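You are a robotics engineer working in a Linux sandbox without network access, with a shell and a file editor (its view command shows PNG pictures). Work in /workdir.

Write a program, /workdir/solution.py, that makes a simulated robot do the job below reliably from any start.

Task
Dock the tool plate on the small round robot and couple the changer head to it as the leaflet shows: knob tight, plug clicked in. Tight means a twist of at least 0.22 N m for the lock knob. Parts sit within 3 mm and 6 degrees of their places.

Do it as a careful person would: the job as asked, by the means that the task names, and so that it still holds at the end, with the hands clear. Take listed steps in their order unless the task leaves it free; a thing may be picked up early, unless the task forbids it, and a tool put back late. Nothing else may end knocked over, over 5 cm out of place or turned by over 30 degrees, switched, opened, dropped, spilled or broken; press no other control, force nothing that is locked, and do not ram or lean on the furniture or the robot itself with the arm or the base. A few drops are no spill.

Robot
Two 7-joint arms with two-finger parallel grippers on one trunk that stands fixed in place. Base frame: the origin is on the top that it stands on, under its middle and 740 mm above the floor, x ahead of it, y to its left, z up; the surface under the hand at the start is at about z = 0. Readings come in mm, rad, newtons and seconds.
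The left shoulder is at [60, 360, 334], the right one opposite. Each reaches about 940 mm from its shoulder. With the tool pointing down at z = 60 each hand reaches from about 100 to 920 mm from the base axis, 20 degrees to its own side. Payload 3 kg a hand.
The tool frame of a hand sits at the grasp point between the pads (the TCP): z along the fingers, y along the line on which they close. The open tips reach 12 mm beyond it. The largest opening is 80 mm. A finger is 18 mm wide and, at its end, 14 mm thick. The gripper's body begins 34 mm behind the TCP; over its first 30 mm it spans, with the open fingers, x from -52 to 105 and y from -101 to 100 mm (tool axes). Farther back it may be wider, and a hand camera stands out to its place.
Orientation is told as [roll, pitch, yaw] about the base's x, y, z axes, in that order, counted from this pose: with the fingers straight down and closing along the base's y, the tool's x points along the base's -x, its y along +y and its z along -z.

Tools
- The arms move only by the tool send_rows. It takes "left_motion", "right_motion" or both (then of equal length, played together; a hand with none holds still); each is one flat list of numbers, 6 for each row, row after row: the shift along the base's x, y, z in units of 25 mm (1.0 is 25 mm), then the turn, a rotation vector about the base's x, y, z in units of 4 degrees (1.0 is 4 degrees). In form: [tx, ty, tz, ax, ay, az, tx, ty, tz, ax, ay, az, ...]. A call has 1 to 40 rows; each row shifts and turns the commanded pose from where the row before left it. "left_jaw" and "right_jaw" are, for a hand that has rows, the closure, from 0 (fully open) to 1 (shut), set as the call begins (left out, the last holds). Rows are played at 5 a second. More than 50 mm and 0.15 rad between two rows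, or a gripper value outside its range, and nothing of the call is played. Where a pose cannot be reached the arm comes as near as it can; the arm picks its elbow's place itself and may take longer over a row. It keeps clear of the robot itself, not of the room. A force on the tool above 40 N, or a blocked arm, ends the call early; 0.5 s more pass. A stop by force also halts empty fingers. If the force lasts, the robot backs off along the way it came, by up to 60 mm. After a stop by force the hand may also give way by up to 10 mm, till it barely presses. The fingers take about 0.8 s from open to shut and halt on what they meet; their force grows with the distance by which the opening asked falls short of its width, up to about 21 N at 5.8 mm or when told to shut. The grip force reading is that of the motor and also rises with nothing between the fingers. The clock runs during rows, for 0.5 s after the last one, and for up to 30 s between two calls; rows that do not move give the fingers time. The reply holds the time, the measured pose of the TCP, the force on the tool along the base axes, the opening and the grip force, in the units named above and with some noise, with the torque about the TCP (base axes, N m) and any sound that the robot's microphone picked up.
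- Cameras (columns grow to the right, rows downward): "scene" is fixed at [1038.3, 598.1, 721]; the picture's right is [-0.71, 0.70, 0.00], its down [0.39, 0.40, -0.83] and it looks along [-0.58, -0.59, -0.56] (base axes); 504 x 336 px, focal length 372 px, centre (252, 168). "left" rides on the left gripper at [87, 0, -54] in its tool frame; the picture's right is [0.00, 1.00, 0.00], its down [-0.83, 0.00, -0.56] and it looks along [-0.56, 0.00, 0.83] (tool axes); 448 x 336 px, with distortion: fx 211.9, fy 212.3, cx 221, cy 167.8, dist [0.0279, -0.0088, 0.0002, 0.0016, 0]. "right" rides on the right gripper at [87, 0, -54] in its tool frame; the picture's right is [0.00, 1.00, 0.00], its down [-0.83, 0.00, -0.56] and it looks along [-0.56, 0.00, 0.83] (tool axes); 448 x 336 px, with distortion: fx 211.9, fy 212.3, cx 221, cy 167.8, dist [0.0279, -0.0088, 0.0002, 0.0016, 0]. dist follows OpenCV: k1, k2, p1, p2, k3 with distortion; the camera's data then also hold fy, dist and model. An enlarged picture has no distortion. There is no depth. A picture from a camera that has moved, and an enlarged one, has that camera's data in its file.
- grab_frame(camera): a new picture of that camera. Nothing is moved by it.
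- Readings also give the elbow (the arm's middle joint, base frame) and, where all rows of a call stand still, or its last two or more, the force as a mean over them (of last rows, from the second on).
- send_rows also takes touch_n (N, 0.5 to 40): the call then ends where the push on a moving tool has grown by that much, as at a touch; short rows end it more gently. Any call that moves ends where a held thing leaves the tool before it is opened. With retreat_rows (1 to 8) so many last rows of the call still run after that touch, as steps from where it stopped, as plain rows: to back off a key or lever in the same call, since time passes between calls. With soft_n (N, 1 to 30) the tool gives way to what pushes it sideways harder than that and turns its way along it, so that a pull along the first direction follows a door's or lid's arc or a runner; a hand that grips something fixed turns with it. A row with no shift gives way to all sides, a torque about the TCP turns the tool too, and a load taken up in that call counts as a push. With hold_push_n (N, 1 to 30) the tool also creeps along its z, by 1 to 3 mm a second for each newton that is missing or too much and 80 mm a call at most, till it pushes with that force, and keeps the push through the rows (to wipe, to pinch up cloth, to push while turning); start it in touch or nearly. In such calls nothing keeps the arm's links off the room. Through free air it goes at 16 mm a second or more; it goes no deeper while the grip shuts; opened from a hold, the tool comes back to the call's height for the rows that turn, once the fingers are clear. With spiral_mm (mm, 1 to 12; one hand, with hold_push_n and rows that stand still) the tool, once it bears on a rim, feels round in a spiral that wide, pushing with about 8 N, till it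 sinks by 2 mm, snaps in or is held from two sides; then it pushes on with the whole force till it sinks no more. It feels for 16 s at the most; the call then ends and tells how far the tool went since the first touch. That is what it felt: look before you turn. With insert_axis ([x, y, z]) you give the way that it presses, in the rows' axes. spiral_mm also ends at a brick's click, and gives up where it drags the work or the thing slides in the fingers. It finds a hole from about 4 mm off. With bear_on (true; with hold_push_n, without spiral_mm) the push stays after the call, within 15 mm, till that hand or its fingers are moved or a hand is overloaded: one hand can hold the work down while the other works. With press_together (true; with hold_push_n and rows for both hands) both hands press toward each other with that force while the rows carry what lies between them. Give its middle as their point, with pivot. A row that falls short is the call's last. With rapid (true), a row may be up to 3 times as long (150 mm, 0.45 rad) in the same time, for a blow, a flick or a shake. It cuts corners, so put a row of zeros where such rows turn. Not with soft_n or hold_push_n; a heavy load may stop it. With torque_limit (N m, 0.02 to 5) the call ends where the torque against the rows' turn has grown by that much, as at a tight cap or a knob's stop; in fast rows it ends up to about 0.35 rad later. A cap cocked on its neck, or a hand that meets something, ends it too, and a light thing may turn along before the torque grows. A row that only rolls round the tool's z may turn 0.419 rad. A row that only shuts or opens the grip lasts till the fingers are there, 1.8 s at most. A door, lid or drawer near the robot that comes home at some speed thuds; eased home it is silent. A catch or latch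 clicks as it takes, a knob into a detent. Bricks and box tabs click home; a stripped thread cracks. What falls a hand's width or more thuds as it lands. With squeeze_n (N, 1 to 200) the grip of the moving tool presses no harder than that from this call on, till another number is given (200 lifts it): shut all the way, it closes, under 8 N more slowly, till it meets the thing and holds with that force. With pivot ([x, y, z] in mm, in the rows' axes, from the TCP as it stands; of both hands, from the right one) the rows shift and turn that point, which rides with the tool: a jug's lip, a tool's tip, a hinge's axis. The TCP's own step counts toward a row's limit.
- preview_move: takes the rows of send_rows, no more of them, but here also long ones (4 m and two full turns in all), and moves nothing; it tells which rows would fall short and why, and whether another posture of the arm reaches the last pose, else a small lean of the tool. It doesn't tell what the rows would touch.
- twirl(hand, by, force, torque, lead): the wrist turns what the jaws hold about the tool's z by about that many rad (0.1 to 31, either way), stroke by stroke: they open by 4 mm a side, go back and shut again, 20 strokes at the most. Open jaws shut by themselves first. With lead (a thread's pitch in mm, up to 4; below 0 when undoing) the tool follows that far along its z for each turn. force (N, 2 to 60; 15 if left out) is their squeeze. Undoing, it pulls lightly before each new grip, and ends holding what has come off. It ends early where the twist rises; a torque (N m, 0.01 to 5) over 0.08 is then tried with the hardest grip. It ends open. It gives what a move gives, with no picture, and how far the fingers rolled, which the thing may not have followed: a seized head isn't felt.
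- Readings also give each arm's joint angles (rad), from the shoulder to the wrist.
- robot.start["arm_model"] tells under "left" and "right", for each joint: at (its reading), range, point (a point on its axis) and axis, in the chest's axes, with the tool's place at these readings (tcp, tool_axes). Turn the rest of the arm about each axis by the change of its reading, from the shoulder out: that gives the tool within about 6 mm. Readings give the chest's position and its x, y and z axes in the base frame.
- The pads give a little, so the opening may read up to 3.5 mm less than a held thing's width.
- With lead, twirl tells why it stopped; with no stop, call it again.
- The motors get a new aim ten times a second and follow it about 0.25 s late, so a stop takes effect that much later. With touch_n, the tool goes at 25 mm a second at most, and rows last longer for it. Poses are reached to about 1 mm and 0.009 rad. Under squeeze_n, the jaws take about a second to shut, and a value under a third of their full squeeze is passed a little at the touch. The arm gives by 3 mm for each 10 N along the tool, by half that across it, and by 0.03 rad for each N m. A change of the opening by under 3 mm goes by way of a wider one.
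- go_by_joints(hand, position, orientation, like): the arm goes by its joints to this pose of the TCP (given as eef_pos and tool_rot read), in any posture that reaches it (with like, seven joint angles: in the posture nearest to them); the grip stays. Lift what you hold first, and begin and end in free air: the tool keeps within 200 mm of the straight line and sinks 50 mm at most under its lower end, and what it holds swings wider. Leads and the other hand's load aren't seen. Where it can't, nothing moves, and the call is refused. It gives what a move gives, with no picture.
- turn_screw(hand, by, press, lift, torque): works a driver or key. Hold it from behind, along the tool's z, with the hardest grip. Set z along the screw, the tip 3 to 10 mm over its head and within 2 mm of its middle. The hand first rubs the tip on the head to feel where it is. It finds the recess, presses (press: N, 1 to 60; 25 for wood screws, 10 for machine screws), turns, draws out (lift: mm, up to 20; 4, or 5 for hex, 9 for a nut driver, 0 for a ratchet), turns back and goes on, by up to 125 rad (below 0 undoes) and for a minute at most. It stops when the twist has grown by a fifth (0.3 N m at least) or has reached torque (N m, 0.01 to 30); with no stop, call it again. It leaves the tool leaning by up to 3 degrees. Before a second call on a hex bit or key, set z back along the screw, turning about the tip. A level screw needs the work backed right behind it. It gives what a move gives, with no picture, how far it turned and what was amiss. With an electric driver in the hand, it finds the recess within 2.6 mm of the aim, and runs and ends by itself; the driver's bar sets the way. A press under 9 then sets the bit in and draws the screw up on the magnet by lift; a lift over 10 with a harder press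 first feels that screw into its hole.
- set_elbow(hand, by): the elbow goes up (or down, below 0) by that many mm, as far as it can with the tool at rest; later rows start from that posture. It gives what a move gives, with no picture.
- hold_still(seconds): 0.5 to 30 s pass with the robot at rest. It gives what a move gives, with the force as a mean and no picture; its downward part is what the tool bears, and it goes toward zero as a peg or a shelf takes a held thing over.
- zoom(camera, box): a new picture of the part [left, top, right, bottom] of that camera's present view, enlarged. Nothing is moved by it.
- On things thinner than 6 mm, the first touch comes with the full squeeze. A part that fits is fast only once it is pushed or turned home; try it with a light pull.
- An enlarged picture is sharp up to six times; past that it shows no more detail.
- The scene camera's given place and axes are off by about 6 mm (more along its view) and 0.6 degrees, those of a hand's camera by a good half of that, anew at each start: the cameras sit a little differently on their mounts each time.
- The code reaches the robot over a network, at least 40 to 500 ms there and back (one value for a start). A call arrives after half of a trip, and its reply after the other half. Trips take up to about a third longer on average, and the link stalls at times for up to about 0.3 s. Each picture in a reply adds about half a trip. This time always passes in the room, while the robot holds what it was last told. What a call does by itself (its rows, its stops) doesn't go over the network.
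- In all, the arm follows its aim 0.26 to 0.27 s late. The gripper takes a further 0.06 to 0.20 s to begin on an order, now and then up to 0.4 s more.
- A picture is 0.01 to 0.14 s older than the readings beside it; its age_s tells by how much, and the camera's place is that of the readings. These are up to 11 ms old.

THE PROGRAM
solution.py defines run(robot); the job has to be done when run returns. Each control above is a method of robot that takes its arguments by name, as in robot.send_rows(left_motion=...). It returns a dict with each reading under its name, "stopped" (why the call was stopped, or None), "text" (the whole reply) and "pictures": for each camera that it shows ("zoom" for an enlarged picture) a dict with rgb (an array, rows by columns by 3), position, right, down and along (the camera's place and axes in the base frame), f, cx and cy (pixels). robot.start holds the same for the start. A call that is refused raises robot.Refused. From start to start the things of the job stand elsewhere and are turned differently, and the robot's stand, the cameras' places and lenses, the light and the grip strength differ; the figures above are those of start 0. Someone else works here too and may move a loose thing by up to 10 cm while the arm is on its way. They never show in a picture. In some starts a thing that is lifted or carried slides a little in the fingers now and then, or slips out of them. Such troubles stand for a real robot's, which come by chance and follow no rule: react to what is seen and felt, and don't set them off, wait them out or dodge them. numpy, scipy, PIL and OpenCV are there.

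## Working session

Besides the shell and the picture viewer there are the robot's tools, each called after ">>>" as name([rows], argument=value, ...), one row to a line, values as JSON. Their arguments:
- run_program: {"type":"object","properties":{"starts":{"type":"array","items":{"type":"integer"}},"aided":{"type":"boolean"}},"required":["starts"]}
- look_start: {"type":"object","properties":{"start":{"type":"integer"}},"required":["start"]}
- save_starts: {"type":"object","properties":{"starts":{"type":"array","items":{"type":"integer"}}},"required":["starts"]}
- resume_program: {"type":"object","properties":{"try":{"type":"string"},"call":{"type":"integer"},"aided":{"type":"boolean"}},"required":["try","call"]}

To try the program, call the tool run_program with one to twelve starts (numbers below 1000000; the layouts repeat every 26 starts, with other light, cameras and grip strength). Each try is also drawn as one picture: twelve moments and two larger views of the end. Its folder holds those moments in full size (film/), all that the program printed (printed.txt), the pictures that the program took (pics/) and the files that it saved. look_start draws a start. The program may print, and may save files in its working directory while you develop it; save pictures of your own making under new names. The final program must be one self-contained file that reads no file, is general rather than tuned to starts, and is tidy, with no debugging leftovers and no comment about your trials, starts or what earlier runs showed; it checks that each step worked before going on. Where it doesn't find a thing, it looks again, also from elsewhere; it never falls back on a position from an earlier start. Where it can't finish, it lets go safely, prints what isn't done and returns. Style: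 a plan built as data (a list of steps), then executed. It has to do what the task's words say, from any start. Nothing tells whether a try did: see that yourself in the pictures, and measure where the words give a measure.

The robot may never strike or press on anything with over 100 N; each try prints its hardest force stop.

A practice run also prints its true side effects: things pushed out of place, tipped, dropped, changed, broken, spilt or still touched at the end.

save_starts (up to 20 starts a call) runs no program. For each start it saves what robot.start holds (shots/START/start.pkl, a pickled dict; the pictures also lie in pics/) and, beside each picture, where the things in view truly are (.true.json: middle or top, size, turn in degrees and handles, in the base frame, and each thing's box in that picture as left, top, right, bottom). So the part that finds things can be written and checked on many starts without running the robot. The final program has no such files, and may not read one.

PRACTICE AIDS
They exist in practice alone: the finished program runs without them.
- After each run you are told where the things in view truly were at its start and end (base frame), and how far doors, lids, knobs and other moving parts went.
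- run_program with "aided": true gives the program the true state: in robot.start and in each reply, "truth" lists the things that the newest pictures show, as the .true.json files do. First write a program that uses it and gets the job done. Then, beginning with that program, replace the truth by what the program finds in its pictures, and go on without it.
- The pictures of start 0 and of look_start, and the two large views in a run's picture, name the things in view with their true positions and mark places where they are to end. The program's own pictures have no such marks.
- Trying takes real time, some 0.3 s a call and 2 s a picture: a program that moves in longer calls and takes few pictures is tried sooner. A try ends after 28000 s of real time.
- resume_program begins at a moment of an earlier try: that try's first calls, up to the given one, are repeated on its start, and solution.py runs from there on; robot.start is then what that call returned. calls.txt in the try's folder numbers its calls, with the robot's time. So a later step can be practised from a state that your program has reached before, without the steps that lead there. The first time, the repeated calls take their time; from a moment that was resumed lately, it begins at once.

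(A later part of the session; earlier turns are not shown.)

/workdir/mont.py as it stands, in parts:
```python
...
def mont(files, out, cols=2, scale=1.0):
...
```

```bash
cd /workdir; ls; ls dev runs; cat dev/lib0.py dev/lib1.py
```

```text
dev
mont.py
pics
runs
shots
solution.py
start0
v
dev:
e1.py
e2.py
e3.py
e4.py
e5.py
e6.py
fit0.py
lib0.py
lib1.py
m1.py
m2.py
m3.py
m4.py
m5.py
par3.pkl

runs:
002_start0
003_start3
004_start3
005_start3
006_start3
007_start7
008_start12
import numpy as np, cv2, pickle, os, time
from scipy.spatial.transform import Rotation as Rot
R0=np.diag([-1.,1,-1])
def rot_of(rpy): return Rot.from_euler('xyz',rpy).as_matrix()@R0
def down(yaw_deg,pitch=0,roll=0):
    return Rot.from_euler('z',yaw_deg,degrees=True).as_matrix()@Rot.from_euler('xy',[roll,pitch],degrees=True).as_matrix()@R0
class B:
    def __init__(s,robot):
        s.r=robot; s.last=dict(robot.start); s.log=[]
    def call(s,name,**k):
        r=getattr(s.r,name)(**k)
        s.last.update(r)
        return r
    def pose(s,h): return np.array(s.last[h+'_eef_pos']),rot_of(s.last[h+'_tool_rot'])
    def move(s,h,p,R=None,step=45,jaw=None,rest=1,verbose=True,**k):
        p0,Ra=s.pose(h)
        if R is None: R=Ra
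        d=np.array(p)-p0; w=Rot.from_matrix(R@Ra.T).as_rotvec()
        n=int(max(1,np.ceil(np.linalg.norm(d)/step),np.ceil(np.linalg.norm(w)/0.14)))
        row=list(d/n/25)+list(np.degrees(w)/n/4)
        kw={h+'_motion':[float(x) for x in row*n+[0]*6*rest]}
        if jaw is not None: kw[h+'_jaw']=jaw
        r=s.call('send_rows',**kw,**k)
        p1,R1=s.pose(h)
        if verbose: print('move',h,np.round(p,1),'err',np.round(p1-p,1),np.round(np.degrees(Rot.from_matrix(R1@R.T).as_rotvec()),2),r['stopped'],'F',r[h+'_force'],'w',r[h+'_gripper_width'],list(r.get('pictures',{})),r['time_s'])
        return r
    def zoom_at(s,h,P,half,tag=''):
        p,R=s.pose(h)
        c=p+R@np.array([87,0,-54.]); ax=R@np.array([[0,1,0],[-.827,0,-.562],[-.562,0,.827]]).T
        q=ax.T@(np.array(P)-c); u=221+212*q[0]/q[2]; v=168+212*q[1]/q[2]
        hh=max(28,half*212/q[2]); 
        box=[u-hh*4/3,v-hh,u+hh*4/3,v+hh]
        box=[int(round(x)) for x in [max(0,box[0]),max(0,box[1]),min(448,box[2]),min(336,box[3])]]
        r=s.r.zoom(camera=h,box=box)
        s.log.append(dict(tag=tag,h=h,p=p,R=R,box=box,pic=r['pictures']['zoom']))
        return r
    def grab(s,cam,tag=''):
        r=s.r.grab_frame(camera=cam)
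        h=cam if cam!='scene' else 'left'
        p,R=s.pose(h)
        s.log.append(dict(tag=tag,h=cam,p=p,R=R,box=None,pic=r['pictures'][cam]))
        return r
    def look_pose(s,P,yaw,dist,pitch=0):
        R=down(yaw,pitch)
        c=np.array(P)-dist*(R@np.array([-.562,0,.827]))
        return c-R@np.array([87,0,-54.]),R
    def save(s): pickle.dump(s.log,open('log.pkl','wb'))
def truth(robot,name):
    return [t for t in robot.start['truth'] if name in t['name']]
class M:
    def __init__(s,robot):
        s.robot=robot; s.b=B(robot); s.cmd={h:[s.b.pose(h)[0],0.] for h in('left','right')}; s.KEYS=set(robot.start)
    def go(s,h,p=None,yaw=None,step=45,jaw=None,rest=0,**k):
        b=s.b; p0,y0=s.cmd[h]; yaw=y0 if yaw is None else yaw
        p=p0 if p is None else np.array(p,float); d=p-p0; w=np.array([0,0,np.radians(yaw-y0)])
        n=int(max(1,np.ceil(np.linalg.norm(d)/step),np.ceil(np.linalg.norm(w)/0.14)))
        kw={h+'_motion':[float(x) for x in (list(d/n/25)+list(np.degrees(w)/n/4))*n+[0]*6*rest]}
        if jaw is not None: kw[h+'_jaw']=jaw
        r=b.call('send_rows',**kw,**k); p1,R1=b.pose(h)
        print(' ',h[0],np.round(p,1),'err',np.round(p1-p,1),np.round(np.degrees(Rot.from_matrix(R1@down(yaw).T).as_rotvec()),1),(r['stopped'] or '')[:70],'F',r[h+'_force'],r[h+'_ft_torque'],'w',r[h+'_gripper_width'],r['time_s'],[(k,r[k]) for k in r if k not in s.KEYS and 'mean' not in k and 'stopped' not in k and 'allow' not in k])
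        s.cmd[h]=[p+0.3*(p1-p),yaw]
        if r['stopped']: s.cmd[h][0]=np.array([p[0],p[1],p1[2]])
        return r
    def settle(s,h,p,yaw=None):
        s.go(h,p,yaw)
        for i in range(3):
            e=np.array(p)-s.b.pose(h)[0]
            if np.linalg.norm(e[:2])<.6: break
            s.cmd[h][0]=np.array(p)-e*.8; s.go(h,p)
    def snap(s,h,box=(91,110,351,305)):
        r=s.robot.zoom(camera=h,box=list(box)); p,R=s.b.pose(h); s.b.log.append(dict(tag='hand',h=h,p=p,R=R,pic=r['pictures']['zoom'],w=s.b.last[h+'_gripper_width'])); return r
    def where(s,h,name,near):
        r=s.robot.grab_frame(camera=h)
        T=[t for t in r['truth'] if name in t['name']]
        if not T: print('   not seen',name); return None
        t=min(T,key=lambda t:np.linalg.norm(np.array(t['centre'])[:2]-near[:2])); print('   truth',t['name'],t['centre'],t['yaw'],t['tilt'],t['foot_top_z'],'tcp',s.b.pose(h)[0]); return t
```

```bash
cd /workdir; cat dev/fit0.py dev/m3.py; cat dev/e6.py
```

```text
import numpy as np, cv2, pickle
from scipy.spatial.transform import Rotation as Rot
from scipy.optimize import least_squares
from scipy.ndimage import map_coordinates, gaussian_filter1d
class V:
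    def __init__(s,pic):
        s.rgb=pic['rgb'].astype(np.float32); s.P=np.array(pic['position'],float)
        A=np.array([pic['right'],pic['down'],pic['along']],float).T
        s.A=Rot.from_matrix(A).as_matrix(); s.f=pic['f']; s.cx=pic['cx']; s.cy=pic['cy']
    def cam(s,d):
        return s.P+s.A@d[:3], s.A@Rot.from_rotvec(d[3:6]/100).as_matrix()
    def proj(s,X,d,off=-0.5):
        P,A=s.cam(d); q=(X-P)@A
        k=1+(d[6]/100 if len(d)>6 else 0)
        return np.stack([s.cx+off+k*s.f*q[...,0]/q[...,2], s.cy+off+k*s.f*q[...,1]/q[...,2]],-1)
    def back(s,uv,z,d):
        P,A=s.cam(d); r=A@np.array([(uv[0]+.5-s.cx)/s.f,(uv[1]+.5-s.cy)/s.f,1]); return P+r*(z-P[2])/r[2]
    def ortho(s,c,yaw,half,res,d):
        g=np.arange(-half,half,res); u,v=np.meshgrid(g,-g)
        ca,sa=np.cos(yaw),np.sin(yaw)
        X=np.stack([c[0]+ca*u-sa*v,c[1]+sa*u+ca*v,np.full_like(u,c[2])],-1)
        uv=s.proj(X,d).astype(np.float32)
        return cv2.remap(s.rgb,uv[...,0],uv[...,1],cv2.INTER_CUBIC).clip(0,255).astype(np.uint8)
def circle(c,r,a0=0,a1=360,n=48):
    a=np.radians(np.linspace(a0,a1,n,endpoint=False)); z=0*a
    return np.array(c)+r*np.stack([np.cos(a),np.sin(a),z],1), np.stack([np.cos(a),np.sin(a),z],1)
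def line(p,q,nrm,n=24):
    t=np.linspace(0,1,n)[:,None]; return np.array(p)*(1-t)+np.array(q)*t, np.tile(np.array(nrm,float),(n,1))
def measure(v,X,N,d,w,chan=None):
    u=v.proj(X,d); T=np.cross([0,0,1.],N); t=v.proj(X+0.01*T,d)-u
    n=np.stack([t[:,1],-t[:,0]],1); n/=np.linalg.norm(n,axis=1)[:,None]
    o=v.proj(X+0.01*N,d)-u; n*=np.sign((o*n).sum(1))[:,None]
    s=np.arange(-w-2,w+2.01,.5); pts=u[:,None]+s[None,:,None]*n[:,None]
    prof=np.stack([map_coordinates(v.rgb[...,k],[pts[...,1],pts[...,0]],order=1,mode='nearest') for k in range(3)],-1)
    g=gaussian_filter1d(prof,1.5,axis=1,order=1)*2
    sc=np.linalg.norm(g,axis=2) if chan is None else g@np.array(chan,float)
    sc=sc[:,3:-3]; s=s[3:-3]; k=sc[:,1:-1].argmax(1)+1; i=np.arange(len(k))
    a,b,c=sc[i,k-1],sc[i,k],sc[i,k+1]
    e=s[k]+.25*(a-c)/np.minimum(a-2*b+c,-1e-6)
    H,W=v.rgb.shape[:2]
    ok=(b>2)&(b>=a)&(b>=c)&(u[:,0]>3)&(u[:,0]<W-4)&(u[:,1]>3)&(u[:,1]<H-4)
    return u+e[:,None]*n,n,ok
def solve(items,par,free,ws,show=None):
    """items: (view, model(par)->list of (X,N,chan))"""
    par=dict(par)
    def cal(p): return np.array([p['d%d'%i] for i in range(7)])
    for w in ws:
        M=[[measure(v,X,N,cal(par),w,ch) for X,N,ch in m(par)] for v,m in items]
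        def res(x,split=False):
            p=dict(par); p.update(zip(free,x)); out=[]
            for (v,m),mm in zip(items,M):
                out.append(np.concatenate([(((v.proj(X,cal(p))-e)*n).sum(1))[ok] for (X,N,ch),(e,n,ok) in zip(m(p),mm)]))
            return out if split else np.concatenate(out)
        r=least_squares(res,[par[k] for k in free],loss='cauchy',f_scale=max(.5,w/4),max_nfev=30)
        par.update(zip(free,r.x))
    print('med res',[round(float(np.median(np.abs(o))),2) for o in res(r.x,True)])
    if show:
        ims=[]
        for v,m in items:
            im=cv2.resize(v.rgb[...,::-1].astype(np.uint8),None,fx=2,fy=2,interpolation=cv2.INTER_CUBIC)
            for X,N,ch in m(par):
                for u in v.proj(X,cal(par)): cv2.circle(im,(int((u[0]*2+.5)*16),int((u[1]*2+.5)*16)),12,(0,255,0),-1,cv2.LINE_AA,4)
            ims.append(im)
        from mont import mont
        mont(ims,show,3,.7)
    return par
def place(parts,p,pre):
    a=np.radians(p[pre+'yaw']); R=np.array([[np.cos(a),-np.sin(a),0],[np.sin(a),np.cos(a),0],[0,0,1]])
    c=np.array([p[pre+'x'],p[pre+'y'],0])
    return [(X@R.T+c,N@R.T,ch) for X,N,ch in parts]
exec(open('dev/m2.py').read().split('par=dict')[0])
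L5=pickle.load(open('runs/005_start3/log.pkl','rb'))
par=dict(rx=500,ry=-80,ryaw=180,rz=100,rs=38,rin=12,rout=15,px=507,py=152,pyaw=-153,pz=16,ps=38,pro=8.4,pri=6.6,phx=20,phy=15,phr=7.2,pw=27,pR=52,
  hx=269,hy=-46,hyaw=54,hz=26,hcr=5.4,hhx=20,hhy=15,hhr=7.2,hw=27,hR=46,hsx=64,hsz=26,hsr=7.2,**{'d%d'%i:0. for i in range(7)})
p0=dict(par)
D=['d%d'%i for i in range(6)]
for h in ['right','left']:
    it=[(V(l['pic']),m_rob) for l in L5 if l['tag']=='rob' and l['h']==h]
    par=solve(it,p0,D+'rx ry ryaw rz'.split(),[14,8,5])
    print({k:round(float(par[k]),2) for k in par if k[0] in 'rd'})
    par=solve(it,par,D+'rx ry ryaw rz rs rin rout'.split(),[3,2])
    print({k:round(float(par[k]),2) for k in par if k[0] in 'rd'})
    p2=solve(it,par,D+'rx ry ryaw rz rs rin rout d6'.split(),[3,2])
    print({k:round(float(p2[k]),2) for k in par if k[0] in 'rd'})
for l in L5:
    if l['tag']=='small':
        p2=solve([(V(l['pic']),m_rob)],par,['rx','ry'],[3,2]); print(round(p2['rx'],2),round(p2['ry'],2))
items=it+[(V(l['pic']),m_pl) for l in L5 if l['tag']=='plate']+[(v,m_rob) for v in rb]+[(v,m_pl) for v in pl]+[(v,m_hd) for v in hd]
par=solve(items,par,'px py pyaw pz hx hy hyaw hz'.split(),[14,8,5])
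par=solve(items,par,[k for k in par if k not in('d6',)],[4,3,2])
print({k:round(float(v),2) for k,v in par.items()})
pickle.dump(par,open('dev/par3.pkl','wb'))
def run(robot):
    m=M(robot); b=m.b; h='left'
    rob=np.array(truth(robot,'round')[0]['centre']); bias=np.zeros(3)
    def wrap(y,lo): return (y-lo)%360+lo
    def pick(name,i,z,opening,yaw=None):
        t=truth(robot,name)[i]; c=np.array(t['centre'])
        m.go(h,[*m.cmd[h][0][:2],270])
        y=wrap(np.degrees(np.arctan2(*(rob-c)[1::-1])),-250) if yaw is None else yaw(t)
        for zz in (270,170,z+50,z+50):
            m.go(h,[c[0],c[1],zz],y,jaw=1-opening/80); t=m.where(h,name,c) or t; c=np.array(t['centre'])
            if yaw: y=yaw(t)
        m.settle(h,[c[0],c[1],z+45],y); m.go(h,[c[0],c[1],z],step=15,touch_n=6)
        m.go(h,jaw=1,rest=3); m.snap(h); m.go(h,[c[0],c[1],270]); m.snap(h)
    def put(c,z,depth,yaw,opening,force=10,release=True):
        c=np.array([c[0],c[1],0])+bias
        m.go(h,c+[0,0,270],yaw); m.settle(h,c+[0,0,z+depth+4]); m.snap(h)
        r=m.go(h,c+[0,0,z-8],step=2,touch_n=force); print('   expected',z,'at',b.pose(h)[0]); m.snap(h)
        if release:
            m.go(h,jaw=1-opening/80,rest=3); m.go(h,c+[0,0,z+50]); m.snap(h); m.go(h,c+[0,0,270])
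    def W(x,y): return rob[:2]-np.array([x,y])
    m.go('right',[330,-400,400])
    print('blue'); pick('blue',0,29,40,lambda t:-30); put(W(-38,0),117,12,0,36)
    print('orange'); pick('orange',0,29,40); put(W(38,0),117,12,0,36)
    print('plate'); t=truth(robot,'plate')[0]; c=np.array(t['centre'])
    for zz in (270,170,100):
        m.go(h,[c[0],c[1],zz],wrap(t['yaw'],-250),jaw=0); t=m.where(h,'plate',c) or t; c=np.array(t['centre'])
    m.go(h,[c[0],c[1],40]); m.go(h,[c[0],c[1],13],step=2,touch_n=4); z=b.pose('left')[0][2]; m.snap(h); m.go(h,[c[0],c[1],60])
    pick('plate',0,z+1.5,80,lambda t:wrap(t['yaw'],-250)); put(W(0,0),125+z+1.5,12,-180,80)
    print('pin'); pick('pin',0,30,32); put(W(20,15),159,12,37,28)
    print('pin'); pick('pin',1,30,32); put(W(-20,15),159,12,-37,28)
    print('head'); pick('head',0,18,80,lambda t:wrap(t['yaw']+180,-200)); put(W(0,0),141+18,38,0,80)
    print('knob'); pick('knob',0,14.5,56); put(W(0,0),179+14.5-2,3,-60,55,force=5,release=False)
    for i in range(3):
        r=b.call('twirl',hand=h,by=25,lead=1.25,torque=0.3); print([l for l in r['text'].split('\n') if not l.startswith(('right','chest'))]); m.snap(h); m.where(h,'knob',rob)
        if r['stopped']: break
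    b.save()
```

View /workdir/start0/pics/000_scene.png

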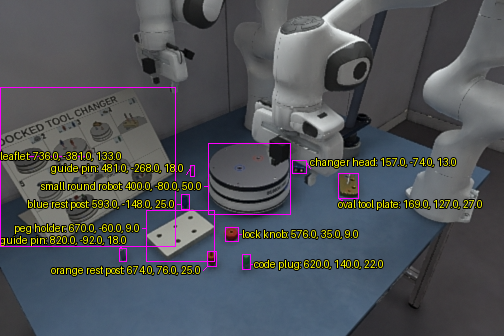

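```bash
cd /workdir; ls v pics runs/008_start12 runs/008_start12/film | head -120; cat mont.py; python3 - <<'E'
import pickle,json
s=pickle.load(open('shots/0/start.pkl','rb'))
for k,v in s.items():
    if k=='pictures':
        for c,p in v.items(): print(c,{a:(b if a!='rgb' else b.shape) for a,b in p.items()})
    elif k!='text': print(k,v)
E
ls shots/0/pics; python3 -c "
import json
for t in json.load(open('/workdir/shots/0/pics/'+[f for f in __import__('os').listdir('/workdir/shots/0/pics') if 'scene' in f and 'true' in f][0])).__iter__(): print(t)" | cut -c1-400
```

```text
pics:

runs/008_start12:
calls.txt
film
film.png
log.pkl
pics
printed.txt
solution.py

runs/008_start12/film:
00_0s.png
01_20s.png
02_46s.png
03_65s.png
04_81s.png
05_100s.png
06_132s.png
07_156s.png
08_184s.png
09_219s.png
10_333s.png
11_448s.png

v:
a.png
b.png
c.png
import sys, cv2, numpy as np
def mont(files, out, cols=2, scale=1.0):
    ims=[cv2.imread(f) if isinstance(f,str) else f for f in files]
    ims=[cv2.resize(i,None,fx=scale,fy=scale,interpolation=cv2.INTER_CUBIC if scale>=1 else cv2.INTER_AREA) for i in ims]
    h=max(i.shape[0] for i in ims); w=max(i.shape[1] for i in ims)
    rows=(len(ims)+cols-1)//cols
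    M=np.zeros((rows*h,cols*w,3),np.uint8)
    for k,i in enumerate(ims):
        r,c=divmod(k,cols); M[r*h:r*h+i.shape[0],c*w:c*w+i.shape[1]]=i
        if isinstance(files[k],str):
            cv2.putText(M,'/'.join(files[k].split('/')[-3:]).replace('pics/','')[-28:],(c*w+3,r*h+12),0,0.4,(0,255,255),1)
    cv2.imwrite(out,M)
if __name__=='__main__':
    mont(sys.argv[4:],sys.argv[1],int(sys.argv[2]),float(sys.argv[3]))
stopped None
time_s 0.0
left_eef_pos [545.5, 198.4, 285.6]
left_tool_rot [0.0, 0.0, 0.0]
left_force [-0.3, 0.1, 0.3]
left_ft_torque [0.01, -0.02, 0.02]
left_gripper_width 80.1
left_grasp_force 0.1
left_joint angles [0.227, -0.054, 0.094, 2.258, 0.007, 0.935, 0.318]
left_elbow [121.2, 337.9, 654.2]
right_eef_pos [499.3, -331.6, 302.8]
right_tool_rot [0.0, 0.0, 0.0]
right_force [0.7, -0.3, 0.3]
right_ft_torque [0.0, 0.01, 0.0]
right_gripper_width 80.0
right_grasp_force 0.1
right_joint angles [-0.005, -0.29, 0.068, 2.464, 0.023, 0.965, 0.047]
right_elbow [49.7, -354.6, 660.5]
chest position [-0.1, -0.0, 334.0]
chest axes [[1.0, 0.0, 0.0], [0.0, 1.0, 0.0], [0.0, 0.0, 1.0]]
scene {'position': array([1038.3,  598.1,  721. ]), 'right': array([-0.7128,  0.7014,  0.    ]), 'down': array([ 0.3913,  0.3977, -0.8299]), 'along': array([-0.5821, -0.5916, -0.5579]), 'f': 372.5, 'cx': 252.0, 'cy': 168.0, 'age_s': 0.119, 'rgb': (336, 504, 3)}
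right {'position': array([ 412.8, -331.3,  356.2]), 'right': array([ 0.0011,  1.    , -0.0019]), 'down': array([8.273e-01, 2.000e-04, 5.616e-01]), 'along': array([ 0.5616, -0.0021, -0.8273]), 'f': 211.9, 'cx': 221.0, 'cy': 167.8, 'fy': 212.3, 'dist': array([ 0.0279, -0.0088,  0.0002,  0.0016,  0.    ]), 'model': 'radial', 'age_s': 0.031, 'rgb': (336, 448, 3)}
left {'position': array([459. , 197.5, 338.8]), 'right': array([ 0.0015,  1.    , -0.0017]), 'down': array([ 8.270e-01, -3.000e-04,  5.622e-01]), 'along': array([ 0.5622, -0.0022, -0.827 ]), 'f': 211.9, 'cx': 221.0, 'cy': 167.8, 'fy': 212.3, 'dist': array([ 0.0279, -0.0088,  0.0002,  0.0016,  0.    ]), 'model': 'radial', 'age_s': 0.016, 'rgb': (336, 448, 3)}
arm_model {'left': {'at': [0.22707, -0.05358, 0.09355, 2.25915, 0.00611, 0.93585, 0.31678], 'range': [[-2.86234, 2.86234], [-1.72788, 1.72788], [-2.86234, 2.86234], [0.10472, 3.03687], [-2.86234, 2.86234], [-0.57596, 3.12414], [-3.64774, 2.07694]], 'point': [[60.0, 360.0, 0.0], [60.0, 360.0, 0.0], [43.5, 363.8, 315.6], [121.7, 337.8, 320.0], [461.8, 225.7, 158.6], [461.8, 225.7, 158.6], [545.4, 198.3, 51.6]], 'axis': [[0.0, 0.0, -1.0], [0.2252, 0.9743, 0.0], [0.0521, -0.0121, -0.9986], [0.3151, 0.949, 0.005], [-0.765, 0.2509, 0.5932], [0.3117, 0.9502, 0.0], [0.0, 0.0, 1.0]], 'slides': [False, False, False, False, False, False, False], 'tcp': [545.4, 198.3, -48.4], 'tool_axes': [[-1.0, 0.0001, 0.0], [0.0001, 1.0, 0.0], [0.0, 0.0, -1.0]]}, 'right': {'at': [-0.00524, -0.28885, 0.06789, 2.46423, 0.02356, 0.96569, 0.04643], 'range': [[-2.86234, 2.86234], [-1.72788, 1.72788], [-2.86234, 2.86234], [0.10472, 3.03687], [-2.86234, 2.86234], [-0.57596, 3.12414], [-3.64774, 2.07694]], 'point': [[60.0, -360.0, 0.0], [60.0, -360.0, 0.0], [-30.0, -359.5, 302.9], [48.9, -354.3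, 326.4], [411.2, -335.6, 175.8], [411.2, -335.6, 175.8], [499.1, -331.5, 68.8]], 'axis': [[0.0, 0.0, 1.0], [0.0053, 1.0, 0.0], [-0.2849, 0.0015, 0.9586], [-0.0597, 0.998, -0.0193], [0.8216, 0.0382, -0.5688], [-0.0464, 0.9989, 0.0], [0.0, 0.0, -1.0]], 'slides': [False, False, False, False, False, False, False], 'tcp': [499.1, -331.5, -31.2], 'tool_axes': [[-1.0, 0.0, 0.0], [0.0, 1.0, 0.0], [0.0, 0.0, -1.0]]}}
000_left.json
000_left.png
000_left.true.json
000_right.json
000_right.png
000_right.true.json
000_scene.json
000_scene.png
000_scene.true.json
time_s
things
```

```bash
cd /workdir; python3 - <<'E'
import pickle,cv2,numpy as np
from mont import mont
L=pickle.load(open('runs/008_start12/log.pkl','rb'))
print(len(L))
ims=[]
for i,l in enumerate(L):
    im=l['pic']['rgb'][...,::-1].copy(); cv2.putText(im,'%d z%.0f w%.0f'%(i,l['p'][2],l['w']),(5,20),0,.7,(0,255,255),2); ims.append(im)
sel=[1,2,3,4,7,12,13,14,15,17,18,19,20,27,28,29,31,32,33,34]
mont([ims[i] for i in sel if i<len(ims)],'v/a.png',5,.8)
E
python3 -c "
import json
for t in json.load(open('/workdir/shots/0/pics/000_scene.true.json'))['things']: print(t)" | cut -c1-330
```

```text
38
{'name': 'blue rest post', 'centre': [593.0, -148.0, 25.0], 'size': [20.0, 20.0, 49.0], 'yaw': 31.0, 'tilt': 0, 'foot_top_z': [0.0, 49.0], 'box': [181, 194, 189, 209]}
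{'name': 'orange rest post', 'centre': [674.0, 76.0, 25.0], 'size': [20.0, 20.0, 49.0], 'yaw': -37.0, 'tilt': 0, 'foot_top_z': [0.0, 49.0], 'box': [207, 251, 216, 266]}
{'name': 'oval tool plate', 'centre': [169.0, 127.0, 27.0], 'size': [104.0, 54.0, 54.0], 'yaw': 38.0, 'tilt': 0, 'foot_top_z': [0.0, 54.0], 'box': [338, 173, 358, 198]}
{'name': 'guide pin', 'centre': [820.0, -92.0, 18.0], 'size': [12.0, 12.0, 36.0], 'yaw': -58.0, 'tilt': 0, 'foot_top_z': [0.0, 36.0], 'box': [119, 248, 126, 261]}
{'name': 'guide pin', 'centre': [481.0, -268.0, 18.0], 'size': [12.0, 12.0, 36.0], 'yaw': 168.0, 'tilt': 0, 'foot_top_z': [0.0, 36.0], 'box': [190, 165, 194, 176]}
{'name': 'changer head', 'centre': [157.0, -74.0, 13.0], 'size': [168.0, 54.0, 26.0], 'yaw': -146.0, 'tilt': 0, 'foot_top_z': [0.0, 26.0], 'box': [292, 160, 306, 173]}
{'name': 'lock knob', 'centre': [576.0, 35.0, 9.0], 'size': [36.0, 36.0, 18.0], 'yaw': -46.0, 'tilt': 0, 'foot_top_z': [0.0, 18.0], 'box': [225, 227, 238, 241]}
{'name': 'code plug', 'centre': [620.0, 140.0, 22.0], 'size': [18.0, 18.0, 43.0], 'yaw': -117.0, 'tilt': 0, 'foot_top_z': [0.0, 43.0], 'box': [242, 254, 250, 269]}
{'name': 'leaflet', 'centre': [736.0, -381.0, 133.0], 'size': [420.0, 193.0, 265.0], 'yaw': -172.0, 'tilt': 0, 'foot_top_z': [0.0, 265.0], 'box': [0, 87, 175, 246]}
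{'name': 'small round robot', 'centre': [400.0, -80.0, 50.0], 'size': [252.0, 252.0, 100.0], 'yaw': -180.0, 'tilt': 0, 'foot_top_z': [0.0, 100.0], 'box': [208, 143, 290, 214]}
{'name': 'peg holder', 'centre': [670.0, -60.0, 9.0], 'size': [150.0, 100.0, 18.0], 'yaw': -180.0, 'tilt': 0, 'foot_top_z': [0.0, 18.0], 'box': [146, 210, 214, 261]}
```

View /workdir/v/a.png

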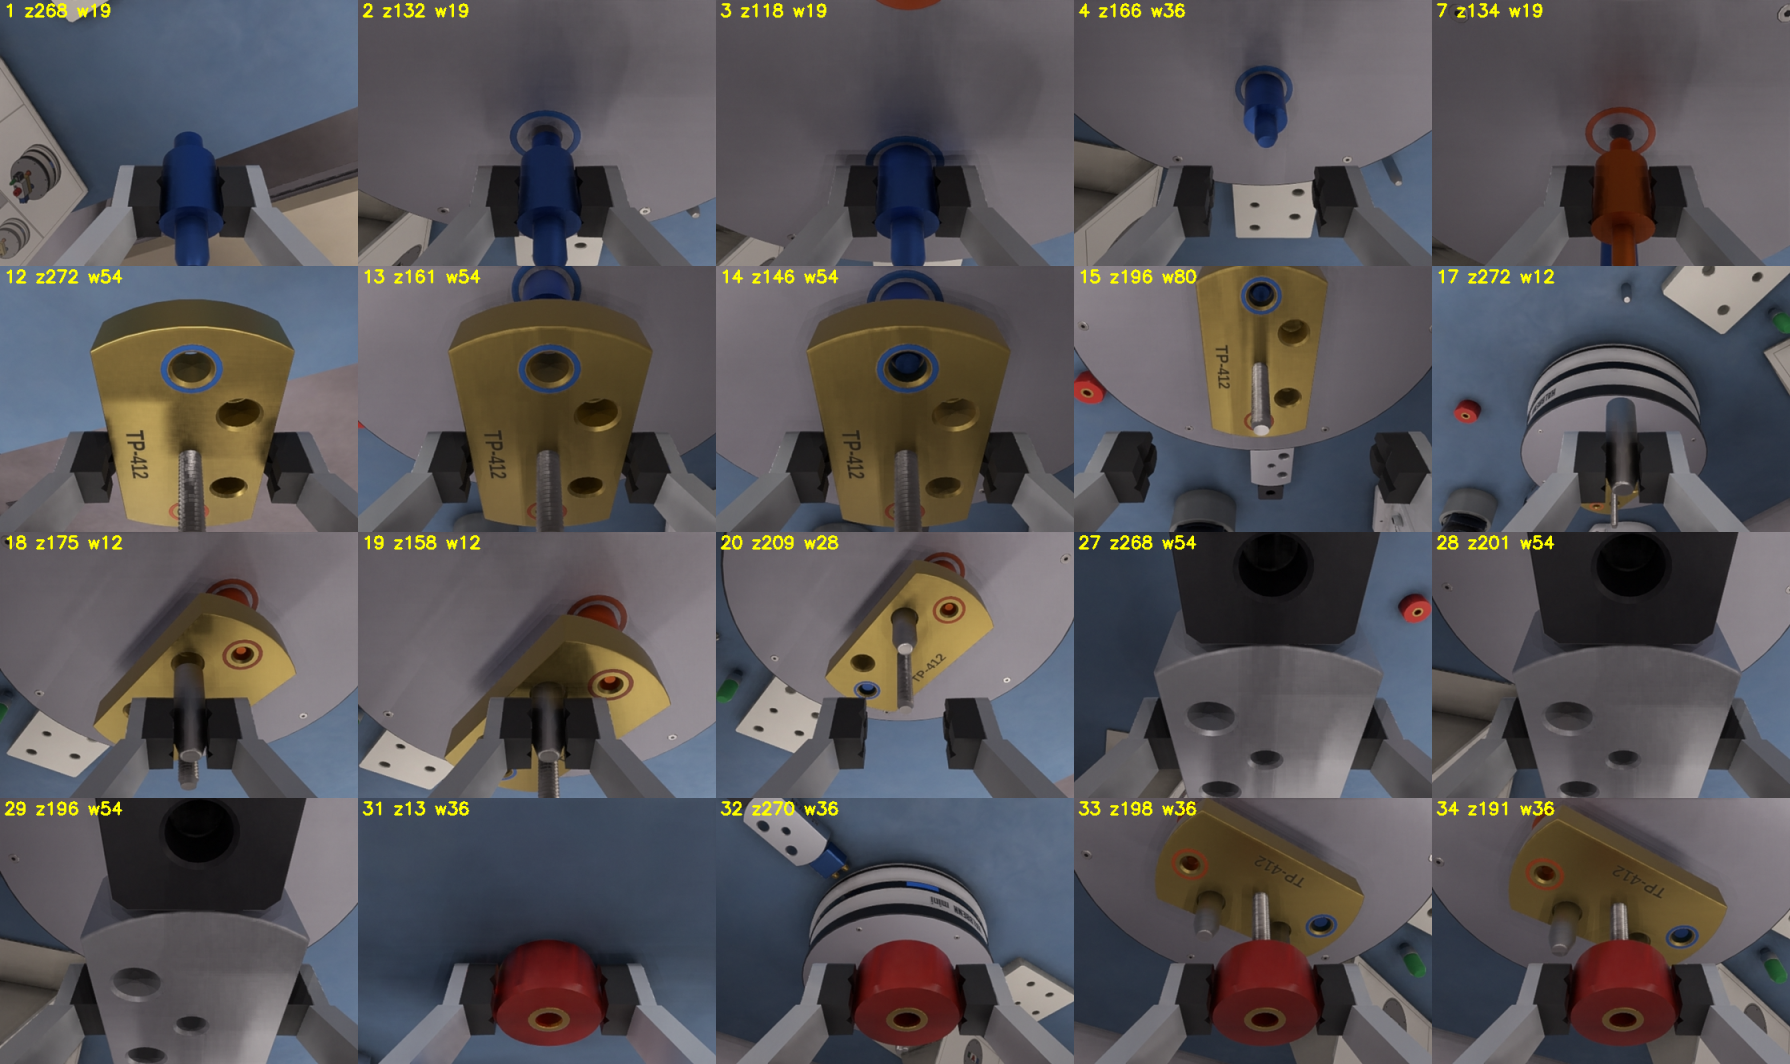

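```bash
cd /workdir; python3 - <<'E'
from mont import mont
mont(['shots/%d/pics/000_scene.png'%i for i in range(20)],'v/a.png',5,.75)
import pickle,json,numpy as np
for i in range(20):
    s=pickle.load(open('shots/%d/start.pkl'%i,'rb'))
    T={}
    for c in ('scene','left','right'):
        for t in json.load(open('shots/%d/pics/000_%s.true.json'%(i,c)))['things']: T[(t['name'],tuple(t['centre']))]=t
    T=list(T.values())
    rob=[t for t in T if 'round' in t['name']][0]; lf=[t for t in T if 'leaf' in t['name']]; ho=[t for t in T if 'holder' in t['name']]
    print(i,len(T),'L',np.round(s['left_eef_pos']).astype(int),'R',np.round(s['right_eef_pos']).astype(int),'rob',np.array(rob['centre'][:2],int),rob['yaw'],'leaf',[(np.array(t['centre'][:2],int),t['yaw']) for t in lf],'hold',[(np.array(t['centre'][:2],int),t['yaw']) for t in ho],'cam',np.round(s['pictures']['scene']['position']).astype(int))
E
```

```text
0 11 L [546 198 286] R [ 499 -332  303] rob [400 -80] -180.0 leaf [(array([ 736, -381]), -172.0)] hold [(array([670, -60]), -180.0)] cam [1038  598  721]
1 11 L [591 220 336] R [ 573 -222  357] rob [400 -80] -180.0 leaf [(array([ 580, -390]), 176.0)] hold [(array([670, -60]), -180.0)] cam [-120  248  918]
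2 11 L [534 409 373] R [ 510 -114  317] rob [430 -50] -90.0 leaf [(array([715, 309]), -93.0)] hold [(array([410, 220]), -90.0)] cam [242 913 762]
3 11 L [586 188 304] R [ 598 -266  290] rob [500 -80] -180.0 leaf [(array([ 741, -386]), -173.0)] hold [(array([770, -60]), -180.0)] cam [1146  211  895]
4 11 L [485   8 298] R [ 542 -417  387] rob [ 380 -200] -90.0 leaf [(array([669, -50]), -103.0)] hold [(array([360,  70]), -90.0)] cam [228 636 733]
5 11 L [422 368 350] R [558 -44 366] rob [400 -80] -180.0 leaf [(array([ 579, -347]), -179.0)] hold [(array([670, -60]), -180.0)] cam [1133  217  881]
6 11 L [586 274 346] R [ 540 -286  334] rob [400 -80] -180.0 leaf [(array([ 763, -359]), 171.0)] hold [(array([670, -60]), -180.0)] cam [1531  245 1074]
7 10 L [631  19 303] R [ 383 -361  342] rob [339 -85] -45.0 leaf [(array([476, 225]), -52.0)] hold [] cam [-598   80  681]
8 11 L [649 176 386] R [ 578 -366  317] rob [400 -80] -180.0 leaf [(array([ 645, -350]), 178.0)] hold [(array([670, -60]), -180.0)] cam [-70 245 827]
9 11 L [550  46 360] R [ 418 -360  331] rob [ 380 -100] -90.0 leaf [(array([662,  45]), -88.0)] hold [(array([360, 170]), -90.0)] cam [ -34  156 1057]
10 9 L [494 271 364] R [ 528 -202  386] rob [600 -80] -180.0 leaf [] hold [] cam [1440  254  658]
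11 10 L [607 -10 349] R [ 415 -488  391] rob [ 430 -150] -90.0 leaf [(array([706,  68]), -85.0)] hold [(array([410, 120]), -90.0)] cam [ 106 -858  741]
12 11 L [463 297 387] R [ 626 -248  353] rob [400 -80] -180.0 leaf [(array([ 778, -338]), 163.0)] hold [(array([670, -60]), -180.0)] cam [1144  244  993]
13 10 L [618 219 364] R [ 599 -220  342] rob [400 -80] -180.0 leaf [(array([ 676, -363]), 173.0)] hold [(array([670, -60]), -180.0)] cam [1096  296  915]
14 11 L [583 232 294] R [ 476 -214  315] rob [ 430 -150] -90.0 leaf [(array([744, 159]), -93.0)] hold [(array([410, 120]), -90.0)] cam [213 683 838]
15 11 L [472 207 312] R [ 614 -162  363] rob [400 -80] -180.0 leaf [(array([ 576, -334]), 177.0)] hold [(array([670, -60]), -180.0)] cam [1231  347 1163]
16 11 L [486 204 352] R [ 640 -277  341] rob [400 -80] -180.0 leaf [(array([ 602, -378]), -179.0)] hold [(array([670, -60]), -180.0)] cam [1093  493  777]
17 11 L [491 267 295] R [ 655 -182  380] rob [450 -80] -180.0 leaf [(array([ 597, -383]), 178.0)] hold [(array([720, -60]), -180.0)] cam [1157  437  730]
18 11 L [577  15 368] R [ 474 -476  307] rob [ 380 -200] -90.0 leaf [(array([626, -67]), -92.0)] hold [(array([360,  70]), -90.0)] cam [-101  226  929]
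19 11 L [597 183 371] R [ 447 -337  310] rob [ 430 -150] -90.0 leaf [(array([718,  43]), -80.0)] hold [(array([410, 120]), -90.0)] cam [-126  206  955]
```

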